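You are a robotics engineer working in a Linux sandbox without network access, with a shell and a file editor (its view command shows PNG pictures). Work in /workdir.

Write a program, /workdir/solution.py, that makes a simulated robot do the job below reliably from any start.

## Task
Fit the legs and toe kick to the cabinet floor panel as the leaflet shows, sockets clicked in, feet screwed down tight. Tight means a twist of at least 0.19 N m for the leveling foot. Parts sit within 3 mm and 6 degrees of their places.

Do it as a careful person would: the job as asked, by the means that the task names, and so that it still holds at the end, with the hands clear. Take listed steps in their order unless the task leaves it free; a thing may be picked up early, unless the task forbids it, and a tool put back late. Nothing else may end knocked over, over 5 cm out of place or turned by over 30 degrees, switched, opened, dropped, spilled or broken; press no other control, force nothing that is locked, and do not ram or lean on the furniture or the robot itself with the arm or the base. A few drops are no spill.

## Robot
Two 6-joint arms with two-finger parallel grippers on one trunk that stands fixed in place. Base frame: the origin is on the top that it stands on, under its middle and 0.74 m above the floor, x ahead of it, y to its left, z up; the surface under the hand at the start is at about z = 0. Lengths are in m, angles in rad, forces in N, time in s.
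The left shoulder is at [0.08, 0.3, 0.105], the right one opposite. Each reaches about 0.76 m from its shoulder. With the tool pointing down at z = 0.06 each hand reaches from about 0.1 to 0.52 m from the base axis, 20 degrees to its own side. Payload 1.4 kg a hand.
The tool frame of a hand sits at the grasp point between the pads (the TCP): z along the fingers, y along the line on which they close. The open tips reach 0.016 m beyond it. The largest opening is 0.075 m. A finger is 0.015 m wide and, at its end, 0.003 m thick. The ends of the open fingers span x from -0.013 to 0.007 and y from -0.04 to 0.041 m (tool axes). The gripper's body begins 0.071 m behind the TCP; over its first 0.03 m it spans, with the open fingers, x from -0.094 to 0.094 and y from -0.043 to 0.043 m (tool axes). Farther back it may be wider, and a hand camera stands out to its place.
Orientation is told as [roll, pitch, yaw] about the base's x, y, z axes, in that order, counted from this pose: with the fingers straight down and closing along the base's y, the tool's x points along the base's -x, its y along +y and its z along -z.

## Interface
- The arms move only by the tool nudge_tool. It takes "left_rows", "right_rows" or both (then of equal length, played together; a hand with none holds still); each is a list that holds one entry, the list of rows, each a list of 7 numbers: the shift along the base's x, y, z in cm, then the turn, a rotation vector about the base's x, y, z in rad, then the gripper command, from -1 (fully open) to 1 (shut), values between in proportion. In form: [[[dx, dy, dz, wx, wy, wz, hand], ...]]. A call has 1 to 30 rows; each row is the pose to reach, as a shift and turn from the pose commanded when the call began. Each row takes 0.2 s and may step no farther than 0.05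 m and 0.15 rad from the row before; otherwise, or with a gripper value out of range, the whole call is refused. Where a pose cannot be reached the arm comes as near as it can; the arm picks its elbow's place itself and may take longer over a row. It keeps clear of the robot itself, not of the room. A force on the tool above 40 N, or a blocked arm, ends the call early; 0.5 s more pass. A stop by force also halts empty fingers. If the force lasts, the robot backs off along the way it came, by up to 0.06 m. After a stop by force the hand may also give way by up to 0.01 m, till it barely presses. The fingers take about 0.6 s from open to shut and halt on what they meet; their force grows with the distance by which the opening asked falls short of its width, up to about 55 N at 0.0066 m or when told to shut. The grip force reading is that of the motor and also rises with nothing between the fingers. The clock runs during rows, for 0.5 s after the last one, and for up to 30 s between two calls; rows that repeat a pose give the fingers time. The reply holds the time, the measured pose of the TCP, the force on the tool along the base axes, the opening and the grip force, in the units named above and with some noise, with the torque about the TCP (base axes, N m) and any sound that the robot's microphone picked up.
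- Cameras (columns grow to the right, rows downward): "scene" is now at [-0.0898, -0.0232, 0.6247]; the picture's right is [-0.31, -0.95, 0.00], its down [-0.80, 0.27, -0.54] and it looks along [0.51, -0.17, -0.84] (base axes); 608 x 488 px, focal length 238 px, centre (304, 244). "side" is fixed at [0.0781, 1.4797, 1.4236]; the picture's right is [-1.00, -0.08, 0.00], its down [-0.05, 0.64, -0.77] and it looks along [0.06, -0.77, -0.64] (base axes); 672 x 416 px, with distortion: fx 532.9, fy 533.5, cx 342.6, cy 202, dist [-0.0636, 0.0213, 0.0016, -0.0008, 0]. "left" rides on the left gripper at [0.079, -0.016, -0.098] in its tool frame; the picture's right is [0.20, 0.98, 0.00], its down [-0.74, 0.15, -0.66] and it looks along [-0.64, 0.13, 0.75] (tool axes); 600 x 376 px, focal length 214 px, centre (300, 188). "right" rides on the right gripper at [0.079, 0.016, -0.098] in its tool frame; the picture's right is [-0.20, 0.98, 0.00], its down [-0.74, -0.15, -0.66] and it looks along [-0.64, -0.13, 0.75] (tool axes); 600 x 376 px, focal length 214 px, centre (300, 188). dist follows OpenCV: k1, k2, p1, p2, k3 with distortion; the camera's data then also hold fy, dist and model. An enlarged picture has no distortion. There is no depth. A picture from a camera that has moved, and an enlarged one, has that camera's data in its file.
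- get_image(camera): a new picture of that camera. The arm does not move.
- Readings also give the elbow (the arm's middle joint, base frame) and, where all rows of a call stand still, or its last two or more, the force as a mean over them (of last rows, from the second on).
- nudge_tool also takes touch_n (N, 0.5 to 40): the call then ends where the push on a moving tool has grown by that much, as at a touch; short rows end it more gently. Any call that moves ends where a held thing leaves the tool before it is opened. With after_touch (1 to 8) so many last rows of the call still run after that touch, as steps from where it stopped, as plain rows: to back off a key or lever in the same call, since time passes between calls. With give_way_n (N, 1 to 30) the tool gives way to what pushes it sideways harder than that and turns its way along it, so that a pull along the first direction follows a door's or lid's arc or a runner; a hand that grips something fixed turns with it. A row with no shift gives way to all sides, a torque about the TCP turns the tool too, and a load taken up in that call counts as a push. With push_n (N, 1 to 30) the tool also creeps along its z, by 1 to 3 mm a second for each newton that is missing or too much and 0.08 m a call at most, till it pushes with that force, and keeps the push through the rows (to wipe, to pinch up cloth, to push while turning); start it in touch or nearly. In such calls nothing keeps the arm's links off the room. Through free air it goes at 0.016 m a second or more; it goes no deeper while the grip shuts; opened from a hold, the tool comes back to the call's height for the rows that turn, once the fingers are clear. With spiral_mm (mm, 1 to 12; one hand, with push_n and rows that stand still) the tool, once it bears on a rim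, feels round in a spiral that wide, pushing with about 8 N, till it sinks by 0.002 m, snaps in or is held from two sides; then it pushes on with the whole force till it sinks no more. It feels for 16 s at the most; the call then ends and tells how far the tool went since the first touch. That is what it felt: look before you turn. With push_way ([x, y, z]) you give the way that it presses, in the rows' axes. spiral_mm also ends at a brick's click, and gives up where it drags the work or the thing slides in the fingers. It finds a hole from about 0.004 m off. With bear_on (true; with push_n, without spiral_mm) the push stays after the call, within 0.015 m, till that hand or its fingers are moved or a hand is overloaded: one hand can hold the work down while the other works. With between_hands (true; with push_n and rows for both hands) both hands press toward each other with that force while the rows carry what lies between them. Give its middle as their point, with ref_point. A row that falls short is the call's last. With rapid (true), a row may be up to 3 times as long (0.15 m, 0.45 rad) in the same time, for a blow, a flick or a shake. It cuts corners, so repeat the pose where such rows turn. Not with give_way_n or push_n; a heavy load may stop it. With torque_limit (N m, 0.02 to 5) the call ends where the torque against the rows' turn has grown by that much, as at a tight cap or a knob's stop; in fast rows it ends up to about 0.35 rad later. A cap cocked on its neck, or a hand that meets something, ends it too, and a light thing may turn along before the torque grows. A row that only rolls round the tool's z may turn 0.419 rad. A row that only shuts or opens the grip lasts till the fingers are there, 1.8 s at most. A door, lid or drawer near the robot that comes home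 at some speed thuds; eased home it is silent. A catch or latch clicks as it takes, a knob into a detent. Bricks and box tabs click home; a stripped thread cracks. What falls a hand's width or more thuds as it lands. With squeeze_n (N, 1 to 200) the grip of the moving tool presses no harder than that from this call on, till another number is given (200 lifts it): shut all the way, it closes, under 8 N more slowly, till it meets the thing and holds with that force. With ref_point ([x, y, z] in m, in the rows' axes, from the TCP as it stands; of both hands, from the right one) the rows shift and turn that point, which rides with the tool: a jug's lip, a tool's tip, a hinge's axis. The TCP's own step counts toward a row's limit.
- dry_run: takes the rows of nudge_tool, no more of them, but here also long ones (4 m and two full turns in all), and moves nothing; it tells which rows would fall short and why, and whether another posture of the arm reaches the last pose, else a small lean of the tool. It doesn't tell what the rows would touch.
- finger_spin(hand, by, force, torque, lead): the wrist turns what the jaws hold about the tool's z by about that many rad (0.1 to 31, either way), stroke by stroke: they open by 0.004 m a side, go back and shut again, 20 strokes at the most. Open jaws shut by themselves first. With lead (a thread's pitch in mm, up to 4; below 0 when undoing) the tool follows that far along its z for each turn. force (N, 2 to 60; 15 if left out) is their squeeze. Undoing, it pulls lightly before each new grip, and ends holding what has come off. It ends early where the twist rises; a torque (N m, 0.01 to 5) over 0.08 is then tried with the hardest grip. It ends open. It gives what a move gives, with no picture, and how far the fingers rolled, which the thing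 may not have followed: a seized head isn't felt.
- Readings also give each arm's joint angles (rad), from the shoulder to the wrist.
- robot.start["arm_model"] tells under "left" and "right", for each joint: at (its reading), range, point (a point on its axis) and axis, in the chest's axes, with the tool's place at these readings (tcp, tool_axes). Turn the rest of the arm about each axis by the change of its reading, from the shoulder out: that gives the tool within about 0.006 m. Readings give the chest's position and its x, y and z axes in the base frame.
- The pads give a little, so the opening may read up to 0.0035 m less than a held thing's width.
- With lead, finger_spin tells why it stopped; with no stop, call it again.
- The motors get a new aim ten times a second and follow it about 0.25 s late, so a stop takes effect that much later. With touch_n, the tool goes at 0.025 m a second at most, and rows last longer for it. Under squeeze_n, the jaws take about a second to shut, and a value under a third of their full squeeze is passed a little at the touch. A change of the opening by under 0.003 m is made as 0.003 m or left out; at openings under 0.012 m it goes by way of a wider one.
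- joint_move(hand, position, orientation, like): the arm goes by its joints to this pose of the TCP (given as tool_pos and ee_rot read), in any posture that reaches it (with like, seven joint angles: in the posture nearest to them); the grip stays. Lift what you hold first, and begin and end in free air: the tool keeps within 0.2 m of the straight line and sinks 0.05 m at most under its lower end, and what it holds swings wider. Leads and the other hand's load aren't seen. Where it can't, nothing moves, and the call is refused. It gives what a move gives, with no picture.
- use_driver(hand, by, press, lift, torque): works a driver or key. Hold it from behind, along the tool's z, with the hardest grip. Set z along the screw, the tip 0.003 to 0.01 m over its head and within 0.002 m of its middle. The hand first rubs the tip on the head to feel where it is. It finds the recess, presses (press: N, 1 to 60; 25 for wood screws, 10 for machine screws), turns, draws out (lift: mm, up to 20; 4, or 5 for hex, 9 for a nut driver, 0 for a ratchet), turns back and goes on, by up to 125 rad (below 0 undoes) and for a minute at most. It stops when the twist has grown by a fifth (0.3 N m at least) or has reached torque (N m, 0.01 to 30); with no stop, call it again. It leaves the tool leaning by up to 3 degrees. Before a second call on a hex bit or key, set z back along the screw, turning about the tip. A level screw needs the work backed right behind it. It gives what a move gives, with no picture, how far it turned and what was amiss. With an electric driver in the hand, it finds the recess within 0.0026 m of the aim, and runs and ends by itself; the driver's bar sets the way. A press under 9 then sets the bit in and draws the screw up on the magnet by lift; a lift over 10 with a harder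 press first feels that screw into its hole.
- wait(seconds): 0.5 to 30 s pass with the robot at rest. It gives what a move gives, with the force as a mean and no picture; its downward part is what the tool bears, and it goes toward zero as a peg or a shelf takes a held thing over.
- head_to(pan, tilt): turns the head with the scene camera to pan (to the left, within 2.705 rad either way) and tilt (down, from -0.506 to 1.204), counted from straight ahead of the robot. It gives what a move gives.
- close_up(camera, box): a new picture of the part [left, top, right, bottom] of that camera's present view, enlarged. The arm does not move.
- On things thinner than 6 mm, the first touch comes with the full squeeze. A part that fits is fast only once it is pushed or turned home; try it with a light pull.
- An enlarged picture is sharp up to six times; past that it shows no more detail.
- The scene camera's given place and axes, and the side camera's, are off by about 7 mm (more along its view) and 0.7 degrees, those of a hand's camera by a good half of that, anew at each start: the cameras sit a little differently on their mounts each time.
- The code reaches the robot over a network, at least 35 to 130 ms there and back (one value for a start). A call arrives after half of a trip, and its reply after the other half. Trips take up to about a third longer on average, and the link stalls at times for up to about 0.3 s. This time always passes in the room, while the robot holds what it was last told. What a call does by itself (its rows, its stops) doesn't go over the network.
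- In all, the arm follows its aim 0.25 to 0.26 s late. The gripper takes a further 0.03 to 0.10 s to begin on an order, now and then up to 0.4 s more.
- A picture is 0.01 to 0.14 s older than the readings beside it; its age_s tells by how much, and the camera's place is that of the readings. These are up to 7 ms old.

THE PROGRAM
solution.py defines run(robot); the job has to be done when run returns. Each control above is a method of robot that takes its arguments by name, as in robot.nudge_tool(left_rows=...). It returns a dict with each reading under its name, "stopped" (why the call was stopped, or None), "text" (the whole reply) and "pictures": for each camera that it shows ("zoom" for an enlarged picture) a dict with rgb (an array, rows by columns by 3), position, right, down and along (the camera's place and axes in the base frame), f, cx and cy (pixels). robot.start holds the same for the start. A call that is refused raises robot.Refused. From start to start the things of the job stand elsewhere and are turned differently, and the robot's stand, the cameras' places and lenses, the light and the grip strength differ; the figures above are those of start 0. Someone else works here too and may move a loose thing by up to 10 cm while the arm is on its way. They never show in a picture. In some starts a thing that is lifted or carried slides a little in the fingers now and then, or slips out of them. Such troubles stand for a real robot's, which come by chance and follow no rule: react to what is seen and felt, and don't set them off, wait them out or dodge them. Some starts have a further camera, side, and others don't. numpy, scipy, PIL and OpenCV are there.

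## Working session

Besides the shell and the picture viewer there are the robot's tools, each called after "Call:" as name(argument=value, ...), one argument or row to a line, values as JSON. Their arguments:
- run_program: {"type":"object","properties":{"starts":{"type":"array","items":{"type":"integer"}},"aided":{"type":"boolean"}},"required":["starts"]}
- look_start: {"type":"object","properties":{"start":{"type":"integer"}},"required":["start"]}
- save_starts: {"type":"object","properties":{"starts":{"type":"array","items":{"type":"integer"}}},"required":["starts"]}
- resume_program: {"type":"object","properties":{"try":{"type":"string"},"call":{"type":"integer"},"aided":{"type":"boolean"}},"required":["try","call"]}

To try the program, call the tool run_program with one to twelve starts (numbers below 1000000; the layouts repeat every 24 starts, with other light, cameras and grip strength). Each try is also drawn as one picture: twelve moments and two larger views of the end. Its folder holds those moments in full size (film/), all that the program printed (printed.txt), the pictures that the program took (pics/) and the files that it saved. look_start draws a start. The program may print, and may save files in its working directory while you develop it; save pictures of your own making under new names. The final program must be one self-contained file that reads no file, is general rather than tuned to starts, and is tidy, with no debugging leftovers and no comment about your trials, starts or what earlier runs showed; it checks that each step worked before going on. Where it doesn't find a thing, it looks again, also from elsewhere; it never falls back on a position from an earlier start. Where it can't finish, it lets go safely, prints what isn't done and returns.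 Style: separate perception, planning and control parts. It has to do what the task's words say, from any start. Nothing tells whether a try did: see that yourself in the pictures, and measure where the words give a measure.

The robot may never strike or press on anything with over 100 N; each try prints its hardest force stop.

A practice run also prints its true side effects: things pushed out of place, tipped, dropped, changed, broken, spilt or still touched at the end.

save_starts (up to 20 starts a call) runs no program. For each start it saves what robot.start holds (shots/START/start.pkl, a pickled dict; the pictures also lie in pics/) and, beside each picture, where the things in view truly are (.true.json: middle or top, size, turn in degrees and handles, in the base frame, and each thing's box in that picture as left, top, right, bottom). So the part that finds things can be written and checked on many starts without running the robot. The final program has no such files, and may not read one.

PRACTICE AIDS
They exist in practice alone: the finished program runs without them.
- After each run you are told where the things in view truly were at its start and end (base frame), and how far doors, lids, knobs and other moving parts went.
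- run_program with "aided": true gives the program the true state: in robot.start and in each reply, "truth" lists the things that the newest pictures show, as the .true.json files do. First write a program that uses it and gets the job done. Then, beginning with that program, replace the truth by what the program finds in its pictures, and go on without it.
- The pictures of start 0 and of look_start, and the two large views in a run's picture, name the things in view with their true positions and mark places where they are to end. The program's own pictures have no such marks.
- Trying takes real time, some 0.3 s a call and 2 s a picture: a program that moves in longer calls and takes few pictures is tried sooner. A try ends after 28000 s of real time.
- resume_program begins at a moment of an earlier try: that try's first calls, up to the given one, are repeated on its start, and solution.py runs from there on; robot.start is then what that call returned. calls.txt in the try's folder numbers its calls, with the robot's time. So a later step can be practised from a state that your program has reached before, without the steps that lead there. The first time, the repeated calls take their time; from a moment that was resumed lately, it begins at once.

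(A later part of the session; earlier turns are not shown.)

```bash
cd /workdir; ls; wc -l src/*.py; cat build.sh
```

```text
build.sh
dev
mont.py
pics
runs
shots
show.sh
solution.py
src
src_bak_0
start0
tab.py
   218 src/10_geometry.py
   152 src/20_parts.py
    79 src/30_kinematics.py
   256 src/40_vision.py
   192 src/50_filter.py
   287 src/55_scene.py
   139 src/60_planning.py
   151 src/65_grips.py
   130 src/70_control.py
   143 src/75_joints.py
   300 src/80_job.py
  2047 total
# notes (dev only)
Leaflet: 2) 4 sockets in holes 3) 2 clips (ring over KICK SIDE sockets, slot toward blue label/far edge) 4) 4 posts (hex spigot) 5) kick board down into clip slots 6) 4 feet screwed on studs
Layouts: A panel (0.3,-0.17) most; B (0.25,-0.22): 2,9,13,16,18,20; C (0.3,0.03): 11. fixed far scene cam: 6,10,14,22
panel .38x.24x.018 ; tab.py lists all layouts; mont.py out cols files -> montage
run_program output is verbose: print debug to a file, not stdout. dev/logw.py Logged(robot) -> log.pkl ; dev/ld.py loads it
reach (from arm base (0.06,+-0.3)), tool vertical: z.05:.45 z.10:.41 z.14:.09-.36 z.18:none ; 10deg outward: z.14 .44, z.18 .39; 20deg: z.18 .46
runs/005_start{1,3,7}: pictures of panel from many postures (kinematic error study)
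panel frame (x toward kick side): holes x=-0.075,+0.055 y=+-0.135 r=.0173 ; blue label x .099-.119 y +-.1
kin error model that fits to .4mm/.1deg: base pose 6 (sd 8mm,1deg) + joint offsets (wrist ~2.5deg, others .7deg) + cam mount (4mm,.4deg) + small sag (dev/g3.py)
TCP is 0.044 off the roll joint axis (tool +x); body x in [-.094,0], camera on +x side. Plan: joint EKF (arm calib + part poses) w/ edge fitting, hand cams only; analytic IK + grasp search + regrasp for handover
#!/bin/bash
# ./build.sh [final]
cd /workdir
if [ "$1" = final ]; then cat src/*.py | grep -v '#DEV' > solution.py; else cat src/*.py dev/hooks.py $1 > solution.py; fi
python -c "import ast;ast.parse(open('solution.py').read())" && wc -l solution.py
```

```bash
cd /workdir; cat src/80_job.py
```

```text
# ======================================================================================
# The job
# ======================================================================================

class Seat:
    """Where a part belongs: on the panel at this offset, or at this offset from the part in another seat.

    It slides in by the depth, and is pushed home with these forces in turn.
    """

    def __init__(self, kind, offset, depth, under=None, forces=(12, 20), clicks=False):
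        self.kind, self.offset, self.depth, self.under = kind, offset, depth, under
        self.forces, self.clicks, self.part, self.done = forces, clicks, None, False

    @property
    def on_panel(self):
        return self.offset if self.under is None else self.under.part.pose.value @ self.offset


def leaflet_seats():
    """The seats in the leaflet's order."""
    flange = PANEL_TOP + SOCKET_FLANGE_TOP - SOCKET_SPIGOT
    thread_top = POST_SHOULDER + THREAD_LENGTH
    sockets = [Seat(SOCKET, shift(*hole, PANEL_TOP - SOCKET_SPIGOT), SOCKET_SPIGOT, forces=(28, 36, 44), clicks=True)
               for hole in HOLES]
    clips = [Seat(CLIP, shift(*hole, flange), BARREL) for hole in HOLES[:2]]
    posts = [Seat(POST, shift(z=SOCKET_FLANGE_TOP), BARREL, socket) for socket in sockets]
    board = Seat(BOARD, shift(HOLES[0][0] + CLIP_SLOT, 0, flange + CLIP_FLOOR), CLIP_HEIGHT - CLIP_FLOOR)
    feet = [Seat(FOOT, shift(z=thread_top), POST_HEIGHT - thread_top, post, forces=(7, 12)) for post in posts]
    return sockets + clips + posts + [board] + feet


class Job:
    ATTEMPTS = 10

    def __init__(self, robot):
        self.robot, self.scene, self.seats = robot, Scene(robot.start), leaflet_seats()
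        self.arms = {hand: Arm(robot, self.scene, hand) for hand in HANDS}
        self.carry = None
        for hand in HANDS:
            view = View(self.scene, hand, robot.start["pictures"][hand])
            view.calibrate_mount()
        self.picture = view.picture

    # ---- finding things

    def observe(self, arm):
        """Takes a wide picture, refits what is known and looks for the rest.  Returns what was seen and searched."""
        view = arm.look()
        seen = view.track_all()
        for thing in seen:
            if thing.misses >= 2 and not thing.fitted and not thing.held:
                note("FORGET", thing.kind.name, thing.frame[:3, 3])  #DEV
                thing.forget()
        return seen, view.find_missing() if self.scene.missing() else None

    def survey(self, enough, tries):
        """Looks over the table from ever new viewpoints till enough() is known."""
        scene = self.scene
        reach = {hand: length(CELLS[:, :2] - scene.arms[hand].chain.base) for hand in HANDS}
        shared = np.all([distance < 0.55 for distance in reach.values()], axis=0)
        ahead = np.clip(0.3 + CELLS[:, 0] / 0.15, 0.1, 1) * np.clip((0.75 - abs(CELLS[:, 1])) / 0.3, 0, 1)
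        wanted = {hand: ahead * (reach[hand] < 0.52) * (1.0 + shared) for hand in HANDS}
        for _ in range(tries):
            if enough():
                return
            likely = scene.likely_cells()
            options = [(worth, hand, posture) for hand in HANDS
                       for worth, posture in best_viewpoints(scene, hand, self.picture, wanted[hand] * likely)]
            for _, hand, posture in sorted(options, key=lambda option: -option[0]):
                arm = self.arms[hand]
                try:
                    arm.travel(posture, extra=[(UNSEEN, pose())], opening=None if arm.load else MAX_OPENING)
                except Stopped:
                    raise
                except Setback:
                    continue
                searched = self.observe(arm)[1]
                for looker in HANDS:
                    wanted[looker][searched] *= 0.15 if looker == hand else 0.4
                note_scene(scene)  #DEV
                break

    def inspect(self, arm, thing, closely=True):
        """Looks at a part that the hand is about to take."""
        turning = closely and thing.kind in (SOCKET, CLIP)
        thing.spin_known &= not turning
        seen = self.observe(arm)[0][thing]
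        if thing.known and (closely or seen is False):
            view = arm.look(zoom_on=apply(thing.frame, thing.kind.shape.corners))
            seen = view.track(thing) or seen
            if seen and turning:
                view.find_spin(thing)
        if seen is False and not thing.fitted:
            thing.forget()
            raise Setback(f"the {thing.kind.name} is not where it was")
        if turning and not thing.spin_known:
            raise Setback(f"the picture doesn't tell how the {thing.kind.name} is turned")

    def look_at_load(self, arm):
        """Refits the held part, which may have slid in the fingers, and what lies below it."""
        thing = arm.load
        thing.loosen(0.12 ** 2 * thing.leeway())
        seen = self.observe(arm)[0][thing]
        corners = apply(thing.frame, thing.shape.corners)
        view = arm.look(zoom_on=np.vstack([corners, corners - 0.03 * Z]))
        seen = view.track_all()[thing] or seen
        if seen is False and not view.track(thing, leeway=2.5):
            raise Setback(f"the {thing.kind.name} doesn't sit in the fingers as it did")
        if not thing.spin_known:
            view.find_spin(thing)
        if not self.scene.panel.known:
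            raise Setback("the panel is not where it was")

    # ---- carrying

    def park(self, arm):
        side = np.sign(arm.chain.base[1])
        posture = arm.model.postures(tool_over(arm.model, side * 50 * DEG, 0.2, 0.2, 20 * DEG))
        if length(arm.model.angles - posture) > 0.1:
            arm.travel(posture)

    def make_way(self, arm):
        self.park(next(other for other in self.arms.values() if other is not arm))

    def pick(self, carry):
        arm, thing, kind = self.arms[carry.hand], carry.thing, carry.thing.kind
        self.make_way(arm)
        arm.travel(arm.postures(raised(thing.frame @ carry.grip, kind.rise)), opening=jaw_opening(kind))
        self.inspect(arm, thing)
        carry = plan_carry(self.scene, carry.hand, thing, carry.goal, carry.final)
        if np.isinf(carry.cost):
            raise Setback(f"no grip on the {kind.name}")
        hover = raised(thing.frame @ carry.grip, kind.rise)
        if length(difference(hover, arm.model.frame) * np.repeat([1, 0.05], 3)) > 0.012:
            arm.travel(arm.postures(hover))
        arm.descend(raised(thing.frame @ carry.grip, 0.5 * kind.rise), 0.5 * kind.rise)
        self.inspect(arm, thing, closely=False)
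        for _ in range(3):
            miss = arm.descend(thing.frame @ carry.grip, 0.5 * kind.rise)
            note("pick miss", 1e3 * miss, 1e3 * arm.trail)  #DEV
            if length(miss[:2]) < 1.5 * MM and abs(miss[2]) < 2 * MM:
                break
        arm.set_grip(1.0)
        note("gripped", arm.model.opening, kind.width)  #DEV
        if not arm.holds(kind):
            thing.loosen(thing.leeway())
            raise Setback(f"the fingers missed the {kind.name}")
        thing.put(arm.model, centred(inverse(arm.model.frame) @ thing.frame, kind), np.zeros((6, 6)))
        thing.loosen(0.35 ** 2 * thing.leeway() + variances([0.4 * MM] * 3, [0.8 * DEG] * 3))
        arm.load, self.carry = thing, carry
        arm.rise(kind.rise + 3 * MM)

    def bring_over(self, arm, goal):
        """Brings the held part over the pose that goal() gives.  Returns the turn with which it is to go there."""
        thing = arm.load
        self.make_way(arm)
        if not thing.spin_known:
            self.look_at_load(arm)
        turn = best_turn(self.scene, arm.hand, thing, goal())
        arm.travel(arm.postures(raised(goal() @ turn, thing.kind.rise) @ inverse(thing.pose.value)))
        self.look_at_load(arm)
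        return turn

    def let_go(self, arm, parent, frame, spread):
        thing = arm.load
        arm.load = self.carry = None
        thing.put(parent, frame, spread)
        arm.set_grip(grip_command(jaw_opening(thing.kind)))
        arm.rise(thing.kind.rise + 3 * MM)

    def set_down(self, arm, stop):
        thing = arm.load
        turn = self.bring_over(arm, lambda: stop)
        arm.descend(raised(stop @ turn, 8 * MM) @ inverse(thing.pose.value))
        arm.descend(raised(stop @ turn, -3 * MM) @ inverse(thing.pose.value), free=False)
        self.let_go(arm, None, shift(*thing.frame[:2, 3], stop[2, 3]) @ spin(heading(thing.frame)), lying(1.5 * MM, 2 * DEG))

    # ---- assembling

    def fetch(self, seat):
        """Gets a part for the seat into a hand that can bring it there."""
        scene = self.scene
        while not (self.carry and self.carry.final):
            if self.carry:
                self.set_down(self.arms[self.carry.hand], self.carry.goal)
            self.survey(lambda: scene.panel.known and scene.loose(seat.kind), 14)
            if not (scene.panel.known and scene.loose(seat.kind)):
                raise Setback(f"the {seat.kind.name if scene.panel.known else 'panel'} can't be found")
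            goal = scene.panel.frame @ seat.on_panel
            in_the_way = [thing for thing in scene.loose(seat.kind) if length(thing.frame[:2, 3] - goal[:2, 3]) < 0.045]
            carry = plan_fitting(scene, in_the_way or scene.loose(seat.kind), goal)
            note("CARRY", carry.hand, seat.kind.name, carry.thing.frame[:3, 3], carry.goal[:3, 3], carry.final, carry.cost, rotvec(carry.grip[:3, :3] @ TOOL_DOWN) / DEG)  #DEV
            self.pick(carry)

    def fit(self, seat):
        panel = self.scene.panel
        self.fetch(seat)
        arm, thing = self.arms[self.carry.hand], self.carry.thing
        self.survey(lambda: panel.known, 14)
        turn = self.bring_over(arm, lambda: panel.frame @ seat.on_panel)
        joint = Joint(arm, seat, turn, lambda: self.look_at_load(arm))
        joint.enter()
        joint.push_home()
        place, thing.fitted, seat.part = seat.on_panel @ turn, True, thing
        self.let_go(arm, panel, place, variances([0.5 * MM] * 3, [0.5 * DEG] * 2, 2 * DEG))
        if thing.kind is BOARD:
            thing.loosen(variances(0, 3 * MM, 0, 0, 0, 0))
        self.observe(arm)
        off = difference(thing.pose.value, place)
        note("FITTED", thing.kind.name, 1e3 * off)  #DEV
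        if length(off[:3]) > 2.5 * MM or length(off[3:5]) > 4 * DEG:
            thing.fitted, seat.part = False, None
            raise Setback(f"the {thing.kind.name} doesn't sit in its place")

    def screw_down(self, seat):
        foot = seat.part
        foot.pose.value = shift(*foot.pose.value[:3, 3])
        hand, grip, sweep = plan_strokes(self.scene, foot)
        arm = self.arms[hand]
        thread = Thread(arm, foot, seat.under.part, grip, sweep)
        self.make_way(arm)
        arm.travel(arm.postures(raised(thread.tools(0.0), 0.02)), opening=thread.GAP)
        self.inspect(arm, foot, closely=False)
        arm.move(thread.tools(0.0))
        thread.tighten()
        arm.rise(0.022)

    def recover(self, put_down):
        """After a setback: gets each hand clear, and finds out whether it still holds its part."""
        for arm in self.arms.values():
            if arm.load and not arm.holds(arm.load.kind):
                note("LOST", arm.load.kind.name, arm.model.opening)  #DEV
                arm.load.forget()
                arm.load = self.carry = None
            if not arm.load and arm.grip > 0.9:
                arm.set_grip(grip_command(arm.model.opening + 0.02))
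            arm.get_clear()
            if arm.load and put_down and arm.load.kind is not BOARD:
                self.carry = plan_putting_down(self.scene, arm.hand, arm.load)

    def complete(self, seat):
        for attempt in range(self.ATTEMPTS):
            try:
                if attempt:
                    self.recover(put_down=attempt % 3 == 0)
                self.scene.whim = 0.5 * attempt
                checkpoint(self)  #DEV
                if seat.part is None:
                    self.fit(seat)
                if seat.kind is FOOT:
                    self.screw_down(seat)
                seat.done = True
                return
            except (Setback, self.robot.Refused) as setback:
                note("SETBACK", setback)  #DEV
                print(f"Setback with a {seat.kind.name}: {str(setback)[:120]}")

    def assemble(self):
        self.survey(lambda: not self.scene.missing(), 12)
        self.scene.note_fixtures()
        for seat in self.seats:
            self.complete(seat)
            if not seat.done:
                return

    def withdraw(self):
        """Puts down what a hand still holds, and takes both hands away."""
        for _ in range(3):
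            try:
                self.recover(put_down=True)
                if self.carry:
                    self.set_down(self.arms[self.carry.hand], self.carry.goal)
                for arm in self.arms.values():
                    self.park(arm)
                return
            except (Setback, self.robot.Refused) as setback:
                print(f"Setback in withdrawing: {str(setback)[:120]}")


def centred(frame, kind):
    """The pose in the tool's frame that a part takes when the closing pads square and centre it."""
    if kind is BOARD:
        normal = frame[:3, 0] * np.sign(frame[1, 0])
        turn = np.cross(normal, Y)
    else:
        turn = np.cross(frame[:3, 2], frame[:3, 2] * (1, 0, 1))
    held_at = apply(frame, kind.grip_height * Z)[0] * (1, 0, 1)
    return pose(rot(turn) @ frame[:3, :3], held_at) @ shift(z=-kind.grip_height)


def run(robot):
    robot = Logged(robot)  #DEV
    job = Job(robot)
    job.assemble()
    job.withdraw()
    undone = [seat.kind.name for seat in job.seats if not seat.done]
    print("Not fitted: " + ", ".join(undone) if undone else "All parts are fitted and the feet are tight.")
```

```bash
cd /workdir; cat src/10_geometry.py src/20_parts.py src/30_kinematics.py
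```

```text
"""Fit sockets, clips, posts, toe kick and feet to a cabinet floor panel, in the leaflet's order.

Perception fits edge models of the parts to the hand cameras' pictures and feeds one Kalman filter
that holds the parts' poses and each arm's calibration.  Planning picks grips, hand-overs and paths.
Control moves the arms and makes each joint by sight and feel.
"""
import itertools

import cv2
import numpy as np
from scipy.sparse.csgraph import dijkstra
from scipy.spatial import ConvexHull
from scipy.spatial.transform import Rotation

MM = 0.001
DEG = np.pi / 180
X, Y, Z = np.eye(3)
TOOL_DOWN = np.diag([-1.0, 1.0, -1.0])
HANDS = ("left", "right")
MAX_OPENING = 0.075


class Setback(Exception):
    """A step did not work this time and may be tried again."""


class Stopped(Setback):
    """The robot ended a move early."""


# ======================================================================================
# Geometry
# ======================================================================================

def rot(vector):
    vector = np.asarray(vector, float)
    return Rotation.from_rotvec(vector.reshape(-1, 3)).as_matrix().reshape(vector.shape + (3,))


def rotvec(matrix):
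    return Rotation.from_matrix(matrix.reshape(-1, 3, 3)).as_rotvec().reshape(matrix.shape[:-1])


def pose(rotation=np.eye(3), position=(0, 0, 0)):
    """A 4 x 4 transform, or a stack of them."""
    rotation, position = np.asarray(rotation, float), np.asarray(position, float)
    out = np.zeros(np.broadcast_shapes(rotation.shape[:-2], position.shape[:-1]) + (4, 4))
    out[..., :3, :3], out[..., :3, 3], out[..., 3, 3] = rotation, position, 1
    return out


def shift(x=0.0, y=0.0, z=0.0):
    return pose(position=(x, y, z))


def raised(frames, height):
    return pose(position=np.multiply.outer(height, Z)) @ frames


def spin(angle):
    return pose(rot(np.multiply.outer(angle, Z)))


def inverse(frame):
    back = np.swapaxes(frame[..., :3, :3], -1, -2)
    return pose(back, -(back @ frame[..., :3, 3:])[..., 0])


def apply(frame, points):
    return np.asarray(points, float) @ np.swapaxes(frame[..., :3, :3], -1, -2) + frame[..., None, :3, 3]


def nudged(frame, step):
    """The frame shifted by step[:3] and turned about its own origin by step[3:], in its parent's axes."""
    return pose(rot(step[..., 3:]) @ frame[:3, :3], frame[:3, 3] + step[..., :3])


def difference(to, start):
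    """The step for which nudged(start, step) is the frame 'to'."""
    turn = rotvec(to[..., :3, :3] @ np.swapaxes(start[..., :3, :3], -1, -2))
    return np.concatenate([to[..., :3, 3] - start[..., :3, 3], turn], axis=-1)


def length(vectors):
    return np.linalg.norm(vectors, axis=-1)


def wrapped(angle, period=2 * np.pi):
    return (angle + period / 2) % period - period / 2


def heading(frame):
    return np.arctan2(frame[1, 0], frame[0, 0])


def lean(frame):
    return np.arccos(np.clip(frame[2, 2], -1, 1))


def nearest_rotation(matrix):
    u, _, vt = np.linalg.svd(matrix)
    return u @ vt


def variances(*sigmas):
    return np.diag(np.hstack(sigmas) ** 2)


def ring(radius, z, count=32, centre=(0, 0)):
    angle = np.arange(count) * 2 * np.pi / count
    return np.c_[centre[0] + radius * np.cos(angle), centre[1] + radius * np.sin(angle), np.full(count, z)]


def circle_edge(radius, z, count=32, centre=(0, 0)):
    """Edge samples, each a point and its tangent."""
    unit = ring(1.0, 0.0, count)
    return np.c_[ring(radius, z, count, centre), np.cross(Z, unit)]


def line_edge(start, end, spacing=4 * MM):
    start, run = np.asarray(start, float), np.subtract(end, start)
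    count = max(2, int(round(length(run) / spacing)))
    along = (np.arange(count) + 0.5) / count
    return np.c_[start + along[:, None] * run, np.tile(run / length(run), (count, 1))]


def loop_edge(corners, spacing=4 * MM):
    return np.vstack([line_edge(corners[i - 1], corners[i], spacing) for i in range(len(corners))])


def rectangle(x0, x1, y0, y1, z):
    return np.array([(x0, y0, z), (x1, y0, z), (x1, y1, z), (x0, y1, z)])


class Solid:
    """A convex body, for telling what hides what."""

    def __init__(self, corners):
        self.corners = np.asarray(corners, float)
        self.planes = np.unique(np.round(ConvexHull(self.corners).equations, 6), axis=0)

    def hides(self, eye, points, margin):
        """Which of the sight lines from the eye to the points pass through the body, grown by the margin."""
        normals = self.planes[:, :3]
        outside = normals @ eye + self.planes[:, 3] - margin
        rate = (points - eye) @ normals.T
        crossing = -outside / np.where(np.abs(rate) < 1e-12, 1e-12, rate)
        enter = np.where(rate < 0, crossing, 0).max(axis=1)
        leave = np.where(rate >= 0, crossing, 1).min(axis=1)
        return np.maximum(enter, 0) < np.minimum(leave, 1)

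    def distance(self, points):
        return (points @ self.planes[:, :3].T + self.planes[:, 3]).max(axis=-1)


class Cylinder(Solid):
    def __init__(self, radius, low, high):
        super().__init__(np.vstack([ring(radius, low, 24), ring(radius, high, 24)]))
        self.radius, self.low, self.high = radius, low, high

    def distance(self, points):
        side = np.hypot(points[..., 0], points[..., 1]) - self.radius
        end = np.maximum(self.low - points[..., 2], points[..., 2] - self.high)
        return np.hypot(np.maximum(side, 0), np.maximum(end, 0)) + np.minimum(np.maximum(side, end), 0)

    def outline(self, eye):
        """The two straight edges of the side, as seen from the eye."""
        spread = np.arccos(min(1.0, self.radius / max(np.hypot(eye[0], eye[1]), 1e-6)))
        angles = np.arctan2(eye[1], eye[0]) + np.array([-spread, spread])
        feet = self.radius * np.c_[np.cos(angles), np.sin(angles)]
        return np.vstack([line_edge((*foot, self.low), (*foot, self.high), 3 * MM) for foot in feet])

    def skin(self):
        heights = np.linspace(self.low, self.high, 2 + int((self.high - self.low) / 0.02))
        return np.vstack([ring(self.radius, z, 10) for z in heights])


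class Box(Solid):
    def __init__(self, x0, x1, y0, y1, z0, z1):
        super().__init__(np.vstack([rectangle(x0, x1, y0, y1, z0), rectangle(x0, x1, y0, y1, z1)]))
        self.low, self.high = np.array([x0, y0, z0]), np.array([x1, y1, z1])

    def distance(self, points):
        beyond = np.maximum(self.low - points, points - self.high)
        return length(np.maximum(beyond, 0)) + np.minimum(beyond.max(axis=-1), 0)

    def edges(self, spacing=4 * MM):
        uprights = [line_edge(a, b, spacing) for a, b in zip(self.corners[:4], self.corners[4:])]
        return np.vstack([loop_edge(self.corners[:4], spacing), loop_edge(self.corners[4:], spacing)] + uprights)

    def skin(self):
        return np.vstack([self.corners, self.edges(0.015)[:, :3]])


class Shape:
    """A part's solids and the edges that show in a picture, in the part's own frame."""

    def __init__(self, solids, edges=(), outlined=()):
        self.solids, self.edges, self.outlined = solids, np.vstack([np.zeros((0, 6)), *edges]), outlined
        self.corners = np.vstack([self.edges[:, :3]] + [solid.corners for solid in solids])
        self.middle = (self.corners.min(axis=0) + self.corners.max(axis=0)) / 2
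        self.radius = length(self.corners - self.middle).max()

    def hides(self, eye, points, margin):
        hidden = np.zeros(len(points), bool)
        for solid in self.solids:
            hidden |= solid.hides(eye, points, margin)
        return hidden

    def edges_from(self, eye):
        edges = np.vstack([self.edges] + [cylinder.outline(eye) for cylinder in self.outlined])
        return edges[~self.hides(eye, edges[:, :3], -0.1 * MM)]

    def distance(self, points):
        return np.min([solid.distance(points) for solid in self.solids], axis=0)

    def skin(self):
        return np.vstack([solid.skin() for solid in self.solids])


# ======================================================================================
# The parts, the fixtures and the gripper.  A part's origin is the middle of its underside.
# ======================================================================================

PANEL_TOP = 0.018
HOLES = [(0.055, 0.135), (0.055, -0.135), (-0.075, 0.135), (-0.075, -0.135)]  # kick side first
SOCKET_SPIGOT, SOCKET_FLANGE_TOP, SOCKET_HEIGHT = 0.010, 0.014, 0.038
BARREL = SOCKET_HEIGHT - SOCKET_FLANGE_TOP
CLIP_SLOT, CLIP_FLOOR, CLIP_HEIGHT = 0.0438, 0.003, 0.030
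POST_SPIGOT, POST_SHOULDER, POST_HEIGHT = 0.025, 0.082, 0.106
FOOT_HUB, FOOT_HEIGHT = 0.028, 0.040
THREAD_LENGTH, THREAD_PITCH = 0.009, 0.003
BOARD_LENGTH, BOARD_THICKNESS, BOARD_HEIGHT = 0.380, 0.012, 0.076
FIXTURE_FLOOR = 0.004
FINGER_TIP = 0.019
PAD = np.array([-0.003, 0.0, 0.006])


def turned_shape(steps, rims, extra_edges=(), extra_solids=()):
    """A stack of cylinders (radius, low, high) with visible rims (radius, height)."""
    cylinders = [Cylinder(*step) for step in steps]
    edges = [circle_edge(radius, z, int(12 + 1200 * radius)) for radius, z in rims]
    return Shape(cylinders + list(extra_solids), edges + list(extra_edges), cylinders)


def socket_shapes():
    steps = [(0.0165, 0, SOCKET_SPIGOT), (0.027, SOCKET_SPIGOT, SOCKET_FLANGE_TOP),
             (0.020, SOCKET_FLANGE_TOP, SOCKET_HEIGHT)]
    rims = [(0.0163, 0), (0.027, 0.0098), (0.027, 0.0138), (0.0201, 0.0138), (0.0201, SOCKET_HEIGHT)]
    bore = loop_edge(ring(0.0143, SOCKET_HEIGHT, 6), 2.5 * MM)
    return turned_shape(steps, rims, [bore]), turned_shape(steps, rims)


def clip_shapes():
    steps, rims = [(0.0245, 0, 0.022)], [(0.0245, 0), (0.0245, 0.022), (0.0206, 0.022)]
    near, far, wall, half = 0.0335, 0.053, 0.003, 0.016
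    solids = [Box(0.02, near, -0.008, 0.008, 0, 0.022), Box(near, far, -half, half, 0, CLIP_FLOOR),
              Box(near, near + wall, -half, half, 0, 0.029), Box(far - wall, far, -half, half, 0, 0.029)]
    edges = [line_edge((x, -half, z), (x, half, z), 3 * MM)
             for x, z in [(near, CLIP_HEIGHT), (far, CLIP_HEIGHT), (far, 0), (far - wall, CLIP_FLOOR)]]
    for side in (-1, 1):
        edges += [line_edge((x, side * half, CLIP_FLOOR), (x, side * half, 0.026))
                  for x in (near, near + wall, far - wall, far)]
        edges += [line_edge((near, side * half, 0), (far, side * half, 0)),
                  line_edge((0.025, side * 0.008, 0.022), (near, side * 0.008, 0.022))]
    return turned_shape(steps, rims, edges, solids), turned_shape(steps, rims)


def post_shapes():
    steps = [(0.018, POST_SPIGOT, POST_SHOULDER), (0.006, POST_SHOULDER, POST_HEIGHT - MM)]
    rims = [(0.018, 0.0258), (0.018, 0.0818), (0.0059, POST_HEIGHT - MM)]
    corners = ring(0.0138, 0.0, 6)
    spigot = [loop_edge(corners, 2.5 * MM)] + [line_edge(c, c + 0.02 * Z, 3 * MM) for c in corners]
    whole = turned_shape(steps, rims, spigot, [Cylinder(0.0119, 0, POST_SPIGOT)])
    return whole, turned_shape(steps, rims)


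def foot_shapes():
    shape = turned_shape([(0.018, 0, FOOT_HUB), (0.027, FOOT_HUB, FOOT_HEIGHT - 1.5 * MM)],
                         [(0.0178, 0), (0.027, FOOT_HUB), (0.0261, FOOT_HEIGHT)])
    return shape, shape


def board_shapes():
    box = Box(-BOARD_THICKNESS / 2, BOARD_THICKNESS / 2, -BOARD_LENGTH / 2, BOARD_LENGTH / 2, 0, BOARD_HEIGHT)
    shape = Shape([box], [box.edges()])
    return shape, shape


def panel_shapes():
    box = Box(-0.12, 0.12, -0.19, 0.19, 0, PANEL_TOP)
    label = loop_edge(rectangle(0.0992, 0.119, -0.1, 0.1, PANEL_TOP))
    holes = [circle_edge(0.0173, PANEL_TOP, 36, hole) for hole in HOLES]
    return Shape([box], [loop_edge(box.corners[4:]), label] + holes), Shape([box], [label])


def leaflet_shapes():
    """The leaflet's stand; its origin is the middle of the sheet's lower edge and it leans toward +x."""
    sheet = np.array([(0, -0.21, 0.002), (0, 0.21, 0.002), (0.149, 0.21, 0.264), (0.149, -0.21, 0.264)])
    shape = Shape([Solid(np.vstack([sheet, rectangle(0.002, 0.19, -0.21, 0.21, 0)]))], [loop_edge(sheet, 6 * MM)])
    return shape, shape


class Kind:
    """What is known of a sort of part.

    The probe is the share of its shape that looks the same however the part is turned; the period is the turn
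    after which all of it does.  It is gripped across this width and at this height; rise is how far the hand
    keeps above it, or it above its seat, to be clear.
    """

    def __init__(self, name, shapes, count, period, width=None, grip_height=None, rise=0.045):
        self.name, self.count, self.period = name, count, period
        self.shape, self.probe = shapes
        self.width, self.grip_height, self.rise = width, grip_height, rise


SOCKET = Kind("leg socket", socket_shapes(), 4, np.pi / 3, 0.040, 0.031)
CLIP = Kind("kick board clip", clip_shapes(), 2, 2 * np.pi, 0.049, 0.017)
POST = Kind("leg post", post_shapes(), 4, np.pi / 3, 0.036, 0.066, rise=0.065)
FOOT = Kind("leveling foot", foot_shapes(), 4, 10 * DEG, 0.054, 0.034, rise=0.038)
BOARD = Kind("toe kick board", board_shapes(), 1, np.pi, BOARD_THICKNESS, 0.055)
PANEL = Kind("floor panel", panel_shapes(), 1, 2 * np.pi)
LEAFLET = Kind("leaflet", leaflet_shapes(), 1, 2 * np.pi)
KINDS = (PANEL, BOARD, LEAFLET, SOCKET, CLIP, POST, FOOT)

RACK = Shape([Box(-0.145, 0.145, -0.03, 0.03, 0, 0.02)])
HOLDERS = Shape([Box(-0.027, 0.027, y - 0.017, y + 0.017, 0, 0.024) for y in (-0.12, 0.12)])
MAST = Shape([Cylinder(0.055, 0, 0.1), Cylinder(0.04, 0.1, 0.6)])
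ARM_BASE = Shape([Cylinder(0.055, 0, 0.16), Box(-0.04, 0.04, -0.105, 0.105, 0, 0.02)])
TABLE = Shape([Box(-1, 1, -1, 1, -0.1, 0)])
SURROUNDINGS = Shape([Box(-1, 1, -1, -0.74, 0, 1), Box(-1, 1, 0.74, 1, 0, 1), Box(-1, -0.2, -1, 1, 0, 1)])
UNSEEN = Shape([Box(-1, 1, -1, 1, 0, 0.12)])

FINGER_SECTIONS = [(FINGER_TIP, -0.004, 0.003), (-0.008, -0.029, 0.007), (-0.033, -0.05, 0.017),
                   (-0.05, -0.071, 0.024), (-0.071, -0.089, 0.024)]  # height, back edge, thickness
FINGER_OUTLINE = np.array([(-28.6, 0.7, -9.4), (-5.7, -0.1, 15.1), (5.0, 1.9, 18.8), (5.1, 7.6, -12.3),
                           (5.5, 22.1, -47.6)]) * MM


def finger_shape(side):
    """The finger on the tool's +y or -y side, with the origin on its pad."""
    cuts = [rectangle(back, 0.006, 0, side * thickness, z) for z, back, thickness in FINGER_SECTIONS]
    return Shape([Solid(np.vstack(pair)) for pair in zip(cuts, cuts[1:])])


def finger_edges(opening, eye):
    """The outlines of both fingers as the hand's camera sees them, in the tool's axes about the eye."""
    edges = []
    for side in (-1, 1):
        outline = FINGER_OUTLINE * (1, side, 1) + side * opening / 2 * Y - eye
        outline = outline if side * outline[0, 1] > 4 * MM else outline[2:]
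        edges += [line_edge(a, b, 2 * MM) for a, b in zip(outline, outline[1:])]
    return Shape([], edges)


def hand_spheres(opening):
    """Centres in the tool's frame and radii of spheres that fill the fingers, the gripper's body and the camera."""
    finger = [(0.016, 0.0025, (-0.003, 0.004)), (0.006, 0.003, (-0.011, 0.003)), (-0.004, 0.004, (-0.02, -0.009, 0.002)),
              (-0.017, 0.006, (-0.029, -0.015, 0.0)), (-0.033, 0.0095, (-0.04, -0.022, -0.004)),
              (-0.052, 0.013, (-0.06, -0.034, -0.007))]
    spheres = [(x, side * (opening / 2 + 0.9 * r), z, r) for z, r, xs in finger for x in xs for side in (-1, 1)]
    spheres += [(x, y, -0.087, 0.023) for x in (-0.073, -0.044, -0.015) for y in (-0.027, 0, 0.027)]
    spheres += [(-0.044, 0, z, 0.036) for z in (-0.12, -0.15, -0.18)]
    spheres += [(x, y, z, 0.021) for x, z in ((0.083, -0.105), (0.055, -0.125), (0.02, -0.135)) for y in (-0.014, 0.014)]
    return np.array(spheres)


FINGERS = {side: finger_shape(side) for side in (-1, 1)}
PALM = Shape([Box(-0.094, 0.007, -0.05, 0.05, -0.11, -0.062)])


# ======================================================================================
# Kinematics
# ======================================================================================

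class Chain:
    """The six joints of one arm: a turning base, three parallel hinges, a wrist swing and a roll."""

    JOINTS = [0, 1, 3, 4, 5, 6]
    LEVEL = np.array([0, 0, np.pi / 2, 0, np.pi / 2, 0])
    MASSES = np.array([1.3, 0.9, 0.3, 0.35, 0.7])

    def __init__(self, model, chest):
        self.limits = np.array(model["range"])[self.JOINTS]
        self.start = self.zero = np.array(model["at"])[self.JOINTS]
        self.points = np.array(model["point"])[self.JOINTS] + chest
        self.axes = np.array(model["axis"])[self.JOINTS]
        self.axes /= length(self.axes)[:, None]
        self.tool = pose(nearest_rotation(np.transpose(model["tool_axes"])), np.add(model["tcp"], chest))
        tool, axes, points = self.frames(self.LEVEL)
        self.zero, self.points, self.axes = self.LEVEL, points, np.round(axes)
        self.tool = pose(np.round(tool[:3, :3]), tool[:3, 3])
        self.base = points[0, :2]
        self.wrist = np.array([points[4, 0], self.base[1], points[5, 2]])

    def frames(self, angles):
        """The tool's pose and each joint's axis and place, for one posture or a stack of them."""
        angles = np.asarray(angles, float)
        turn, place = np.eye(3), np.zeros(angles.shape[:-1] + (3,))
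        axes, points = [], []
        for i, (axis, point) in enumerate(zip(self.axes, self.points)):
            axes.append(np.broadcast_to(turn @ axis, place.shape))
            points.append(turn @ point + place)
            cross = np.cross(np.eye(3), axis)
            angle = (angles[..., i] - self.zero[i])[..., None, None]
            turn = turn @ (np.eye(3) + np.sin(angle) * cross + (1 - np.cos(angle)) * (cross @ cross))
            place = points[-1] - turn @ point
        return pose(turn, place) @ self.tool, np.stack(axes, axis=-2), np.stack(points, axis=-2)

    def forward(self, angles):
        return self.frames(angles)[0]

    def weight_torques(self, angles):
        tool, axes, points = self.frames(angles)
        centres = [(points[..., 1, :] + points[..., 2, :]) / 2, (points[..., 2, :] + points[..., 3, :]) / 2,
                   points[..., 3, :], points[..., 4, :], tool[..., :3, 3] - 0.11 * tool[..., :3, 2]]
        torques = np.zeros(np.shape(angles))
        for link, (centre, mass) in enumerate(zip(centres, self.MASSES), start=1):
            levers = centre[..., None, :] - points[..., :link + 1, :]
            torques[..., :link + 1] += (np.cross(levers, -9.8 * mass * Z) * axes[..., :link + 1, :]).sum(axis=-1)
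        return torques

    def backward(self, tool):
        """Joint angles for tool poses, elbow up; an elbow angle of zero where the arm is too short."""
        hand = tool @ inverse(self.tool)
        wrist = hand[..., :3, :3] @ self.wrist + hand[..., :3, 3]
        out = wrist[..., :2] - self.base
        bearing = np.arctan2(out[..., 1], out[..., 0])
        local = spin(-bearing)[..., :3, :3] @ hand[..., :3, :3]
        pitch = np.arctan2(-local[..., 2, 0], local[..., 0, 0])
        swing = np.arcsin(np.clip(local[..., 1, 0], -1, 1))
        roll = np.arctan2(-local[..., 1, 2], local[..., 1, 1])
        plane = self.points[:, 0] - self.base[0] + 1j * self.points[:, 2]
        upper, fore = plane[2] - plane[1], plane[3] - plane[2]
        span = length(out) + 1j * wrist[..., 2] - (self.wrist[0] - self.points[3, 0]) * np.exp(-1j * pitch) - plane[1]
        bend = np.arccos(np.clip((abs(span) ** 2 - abs(upper) ** 2 - abs(fore) ** 2) / (2 * abs(upper * fore)), -1, 1))
        shoulder = np.angle(upper * (abs(upper) + abs(fore) * np.exp(-1j * bend)) / span)
        elbow = bend - np.angle(upper / fore)
        turns = [bearing * self.axes[0, 2], shoulder, elbow, wrapped(pitch - shoulder - elbow),
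                 swing * self.axes[4, 2], roll * self.axes[5, 0]]
        angles = np.stack(turns, axis=-1) + self.zero
        angles[..., 2] *= bend > 0
        return angles

    def slack(self, angles):
        """How far the posture is from the nearest joint stop or from a stretched elbow."""
        room = np.minimum(angles - self.limits[:, 0], self.limits[:, 1] - angles).min(axis=-1)
        return np.minimum(room, angles[..., 2] - 0.55)
```

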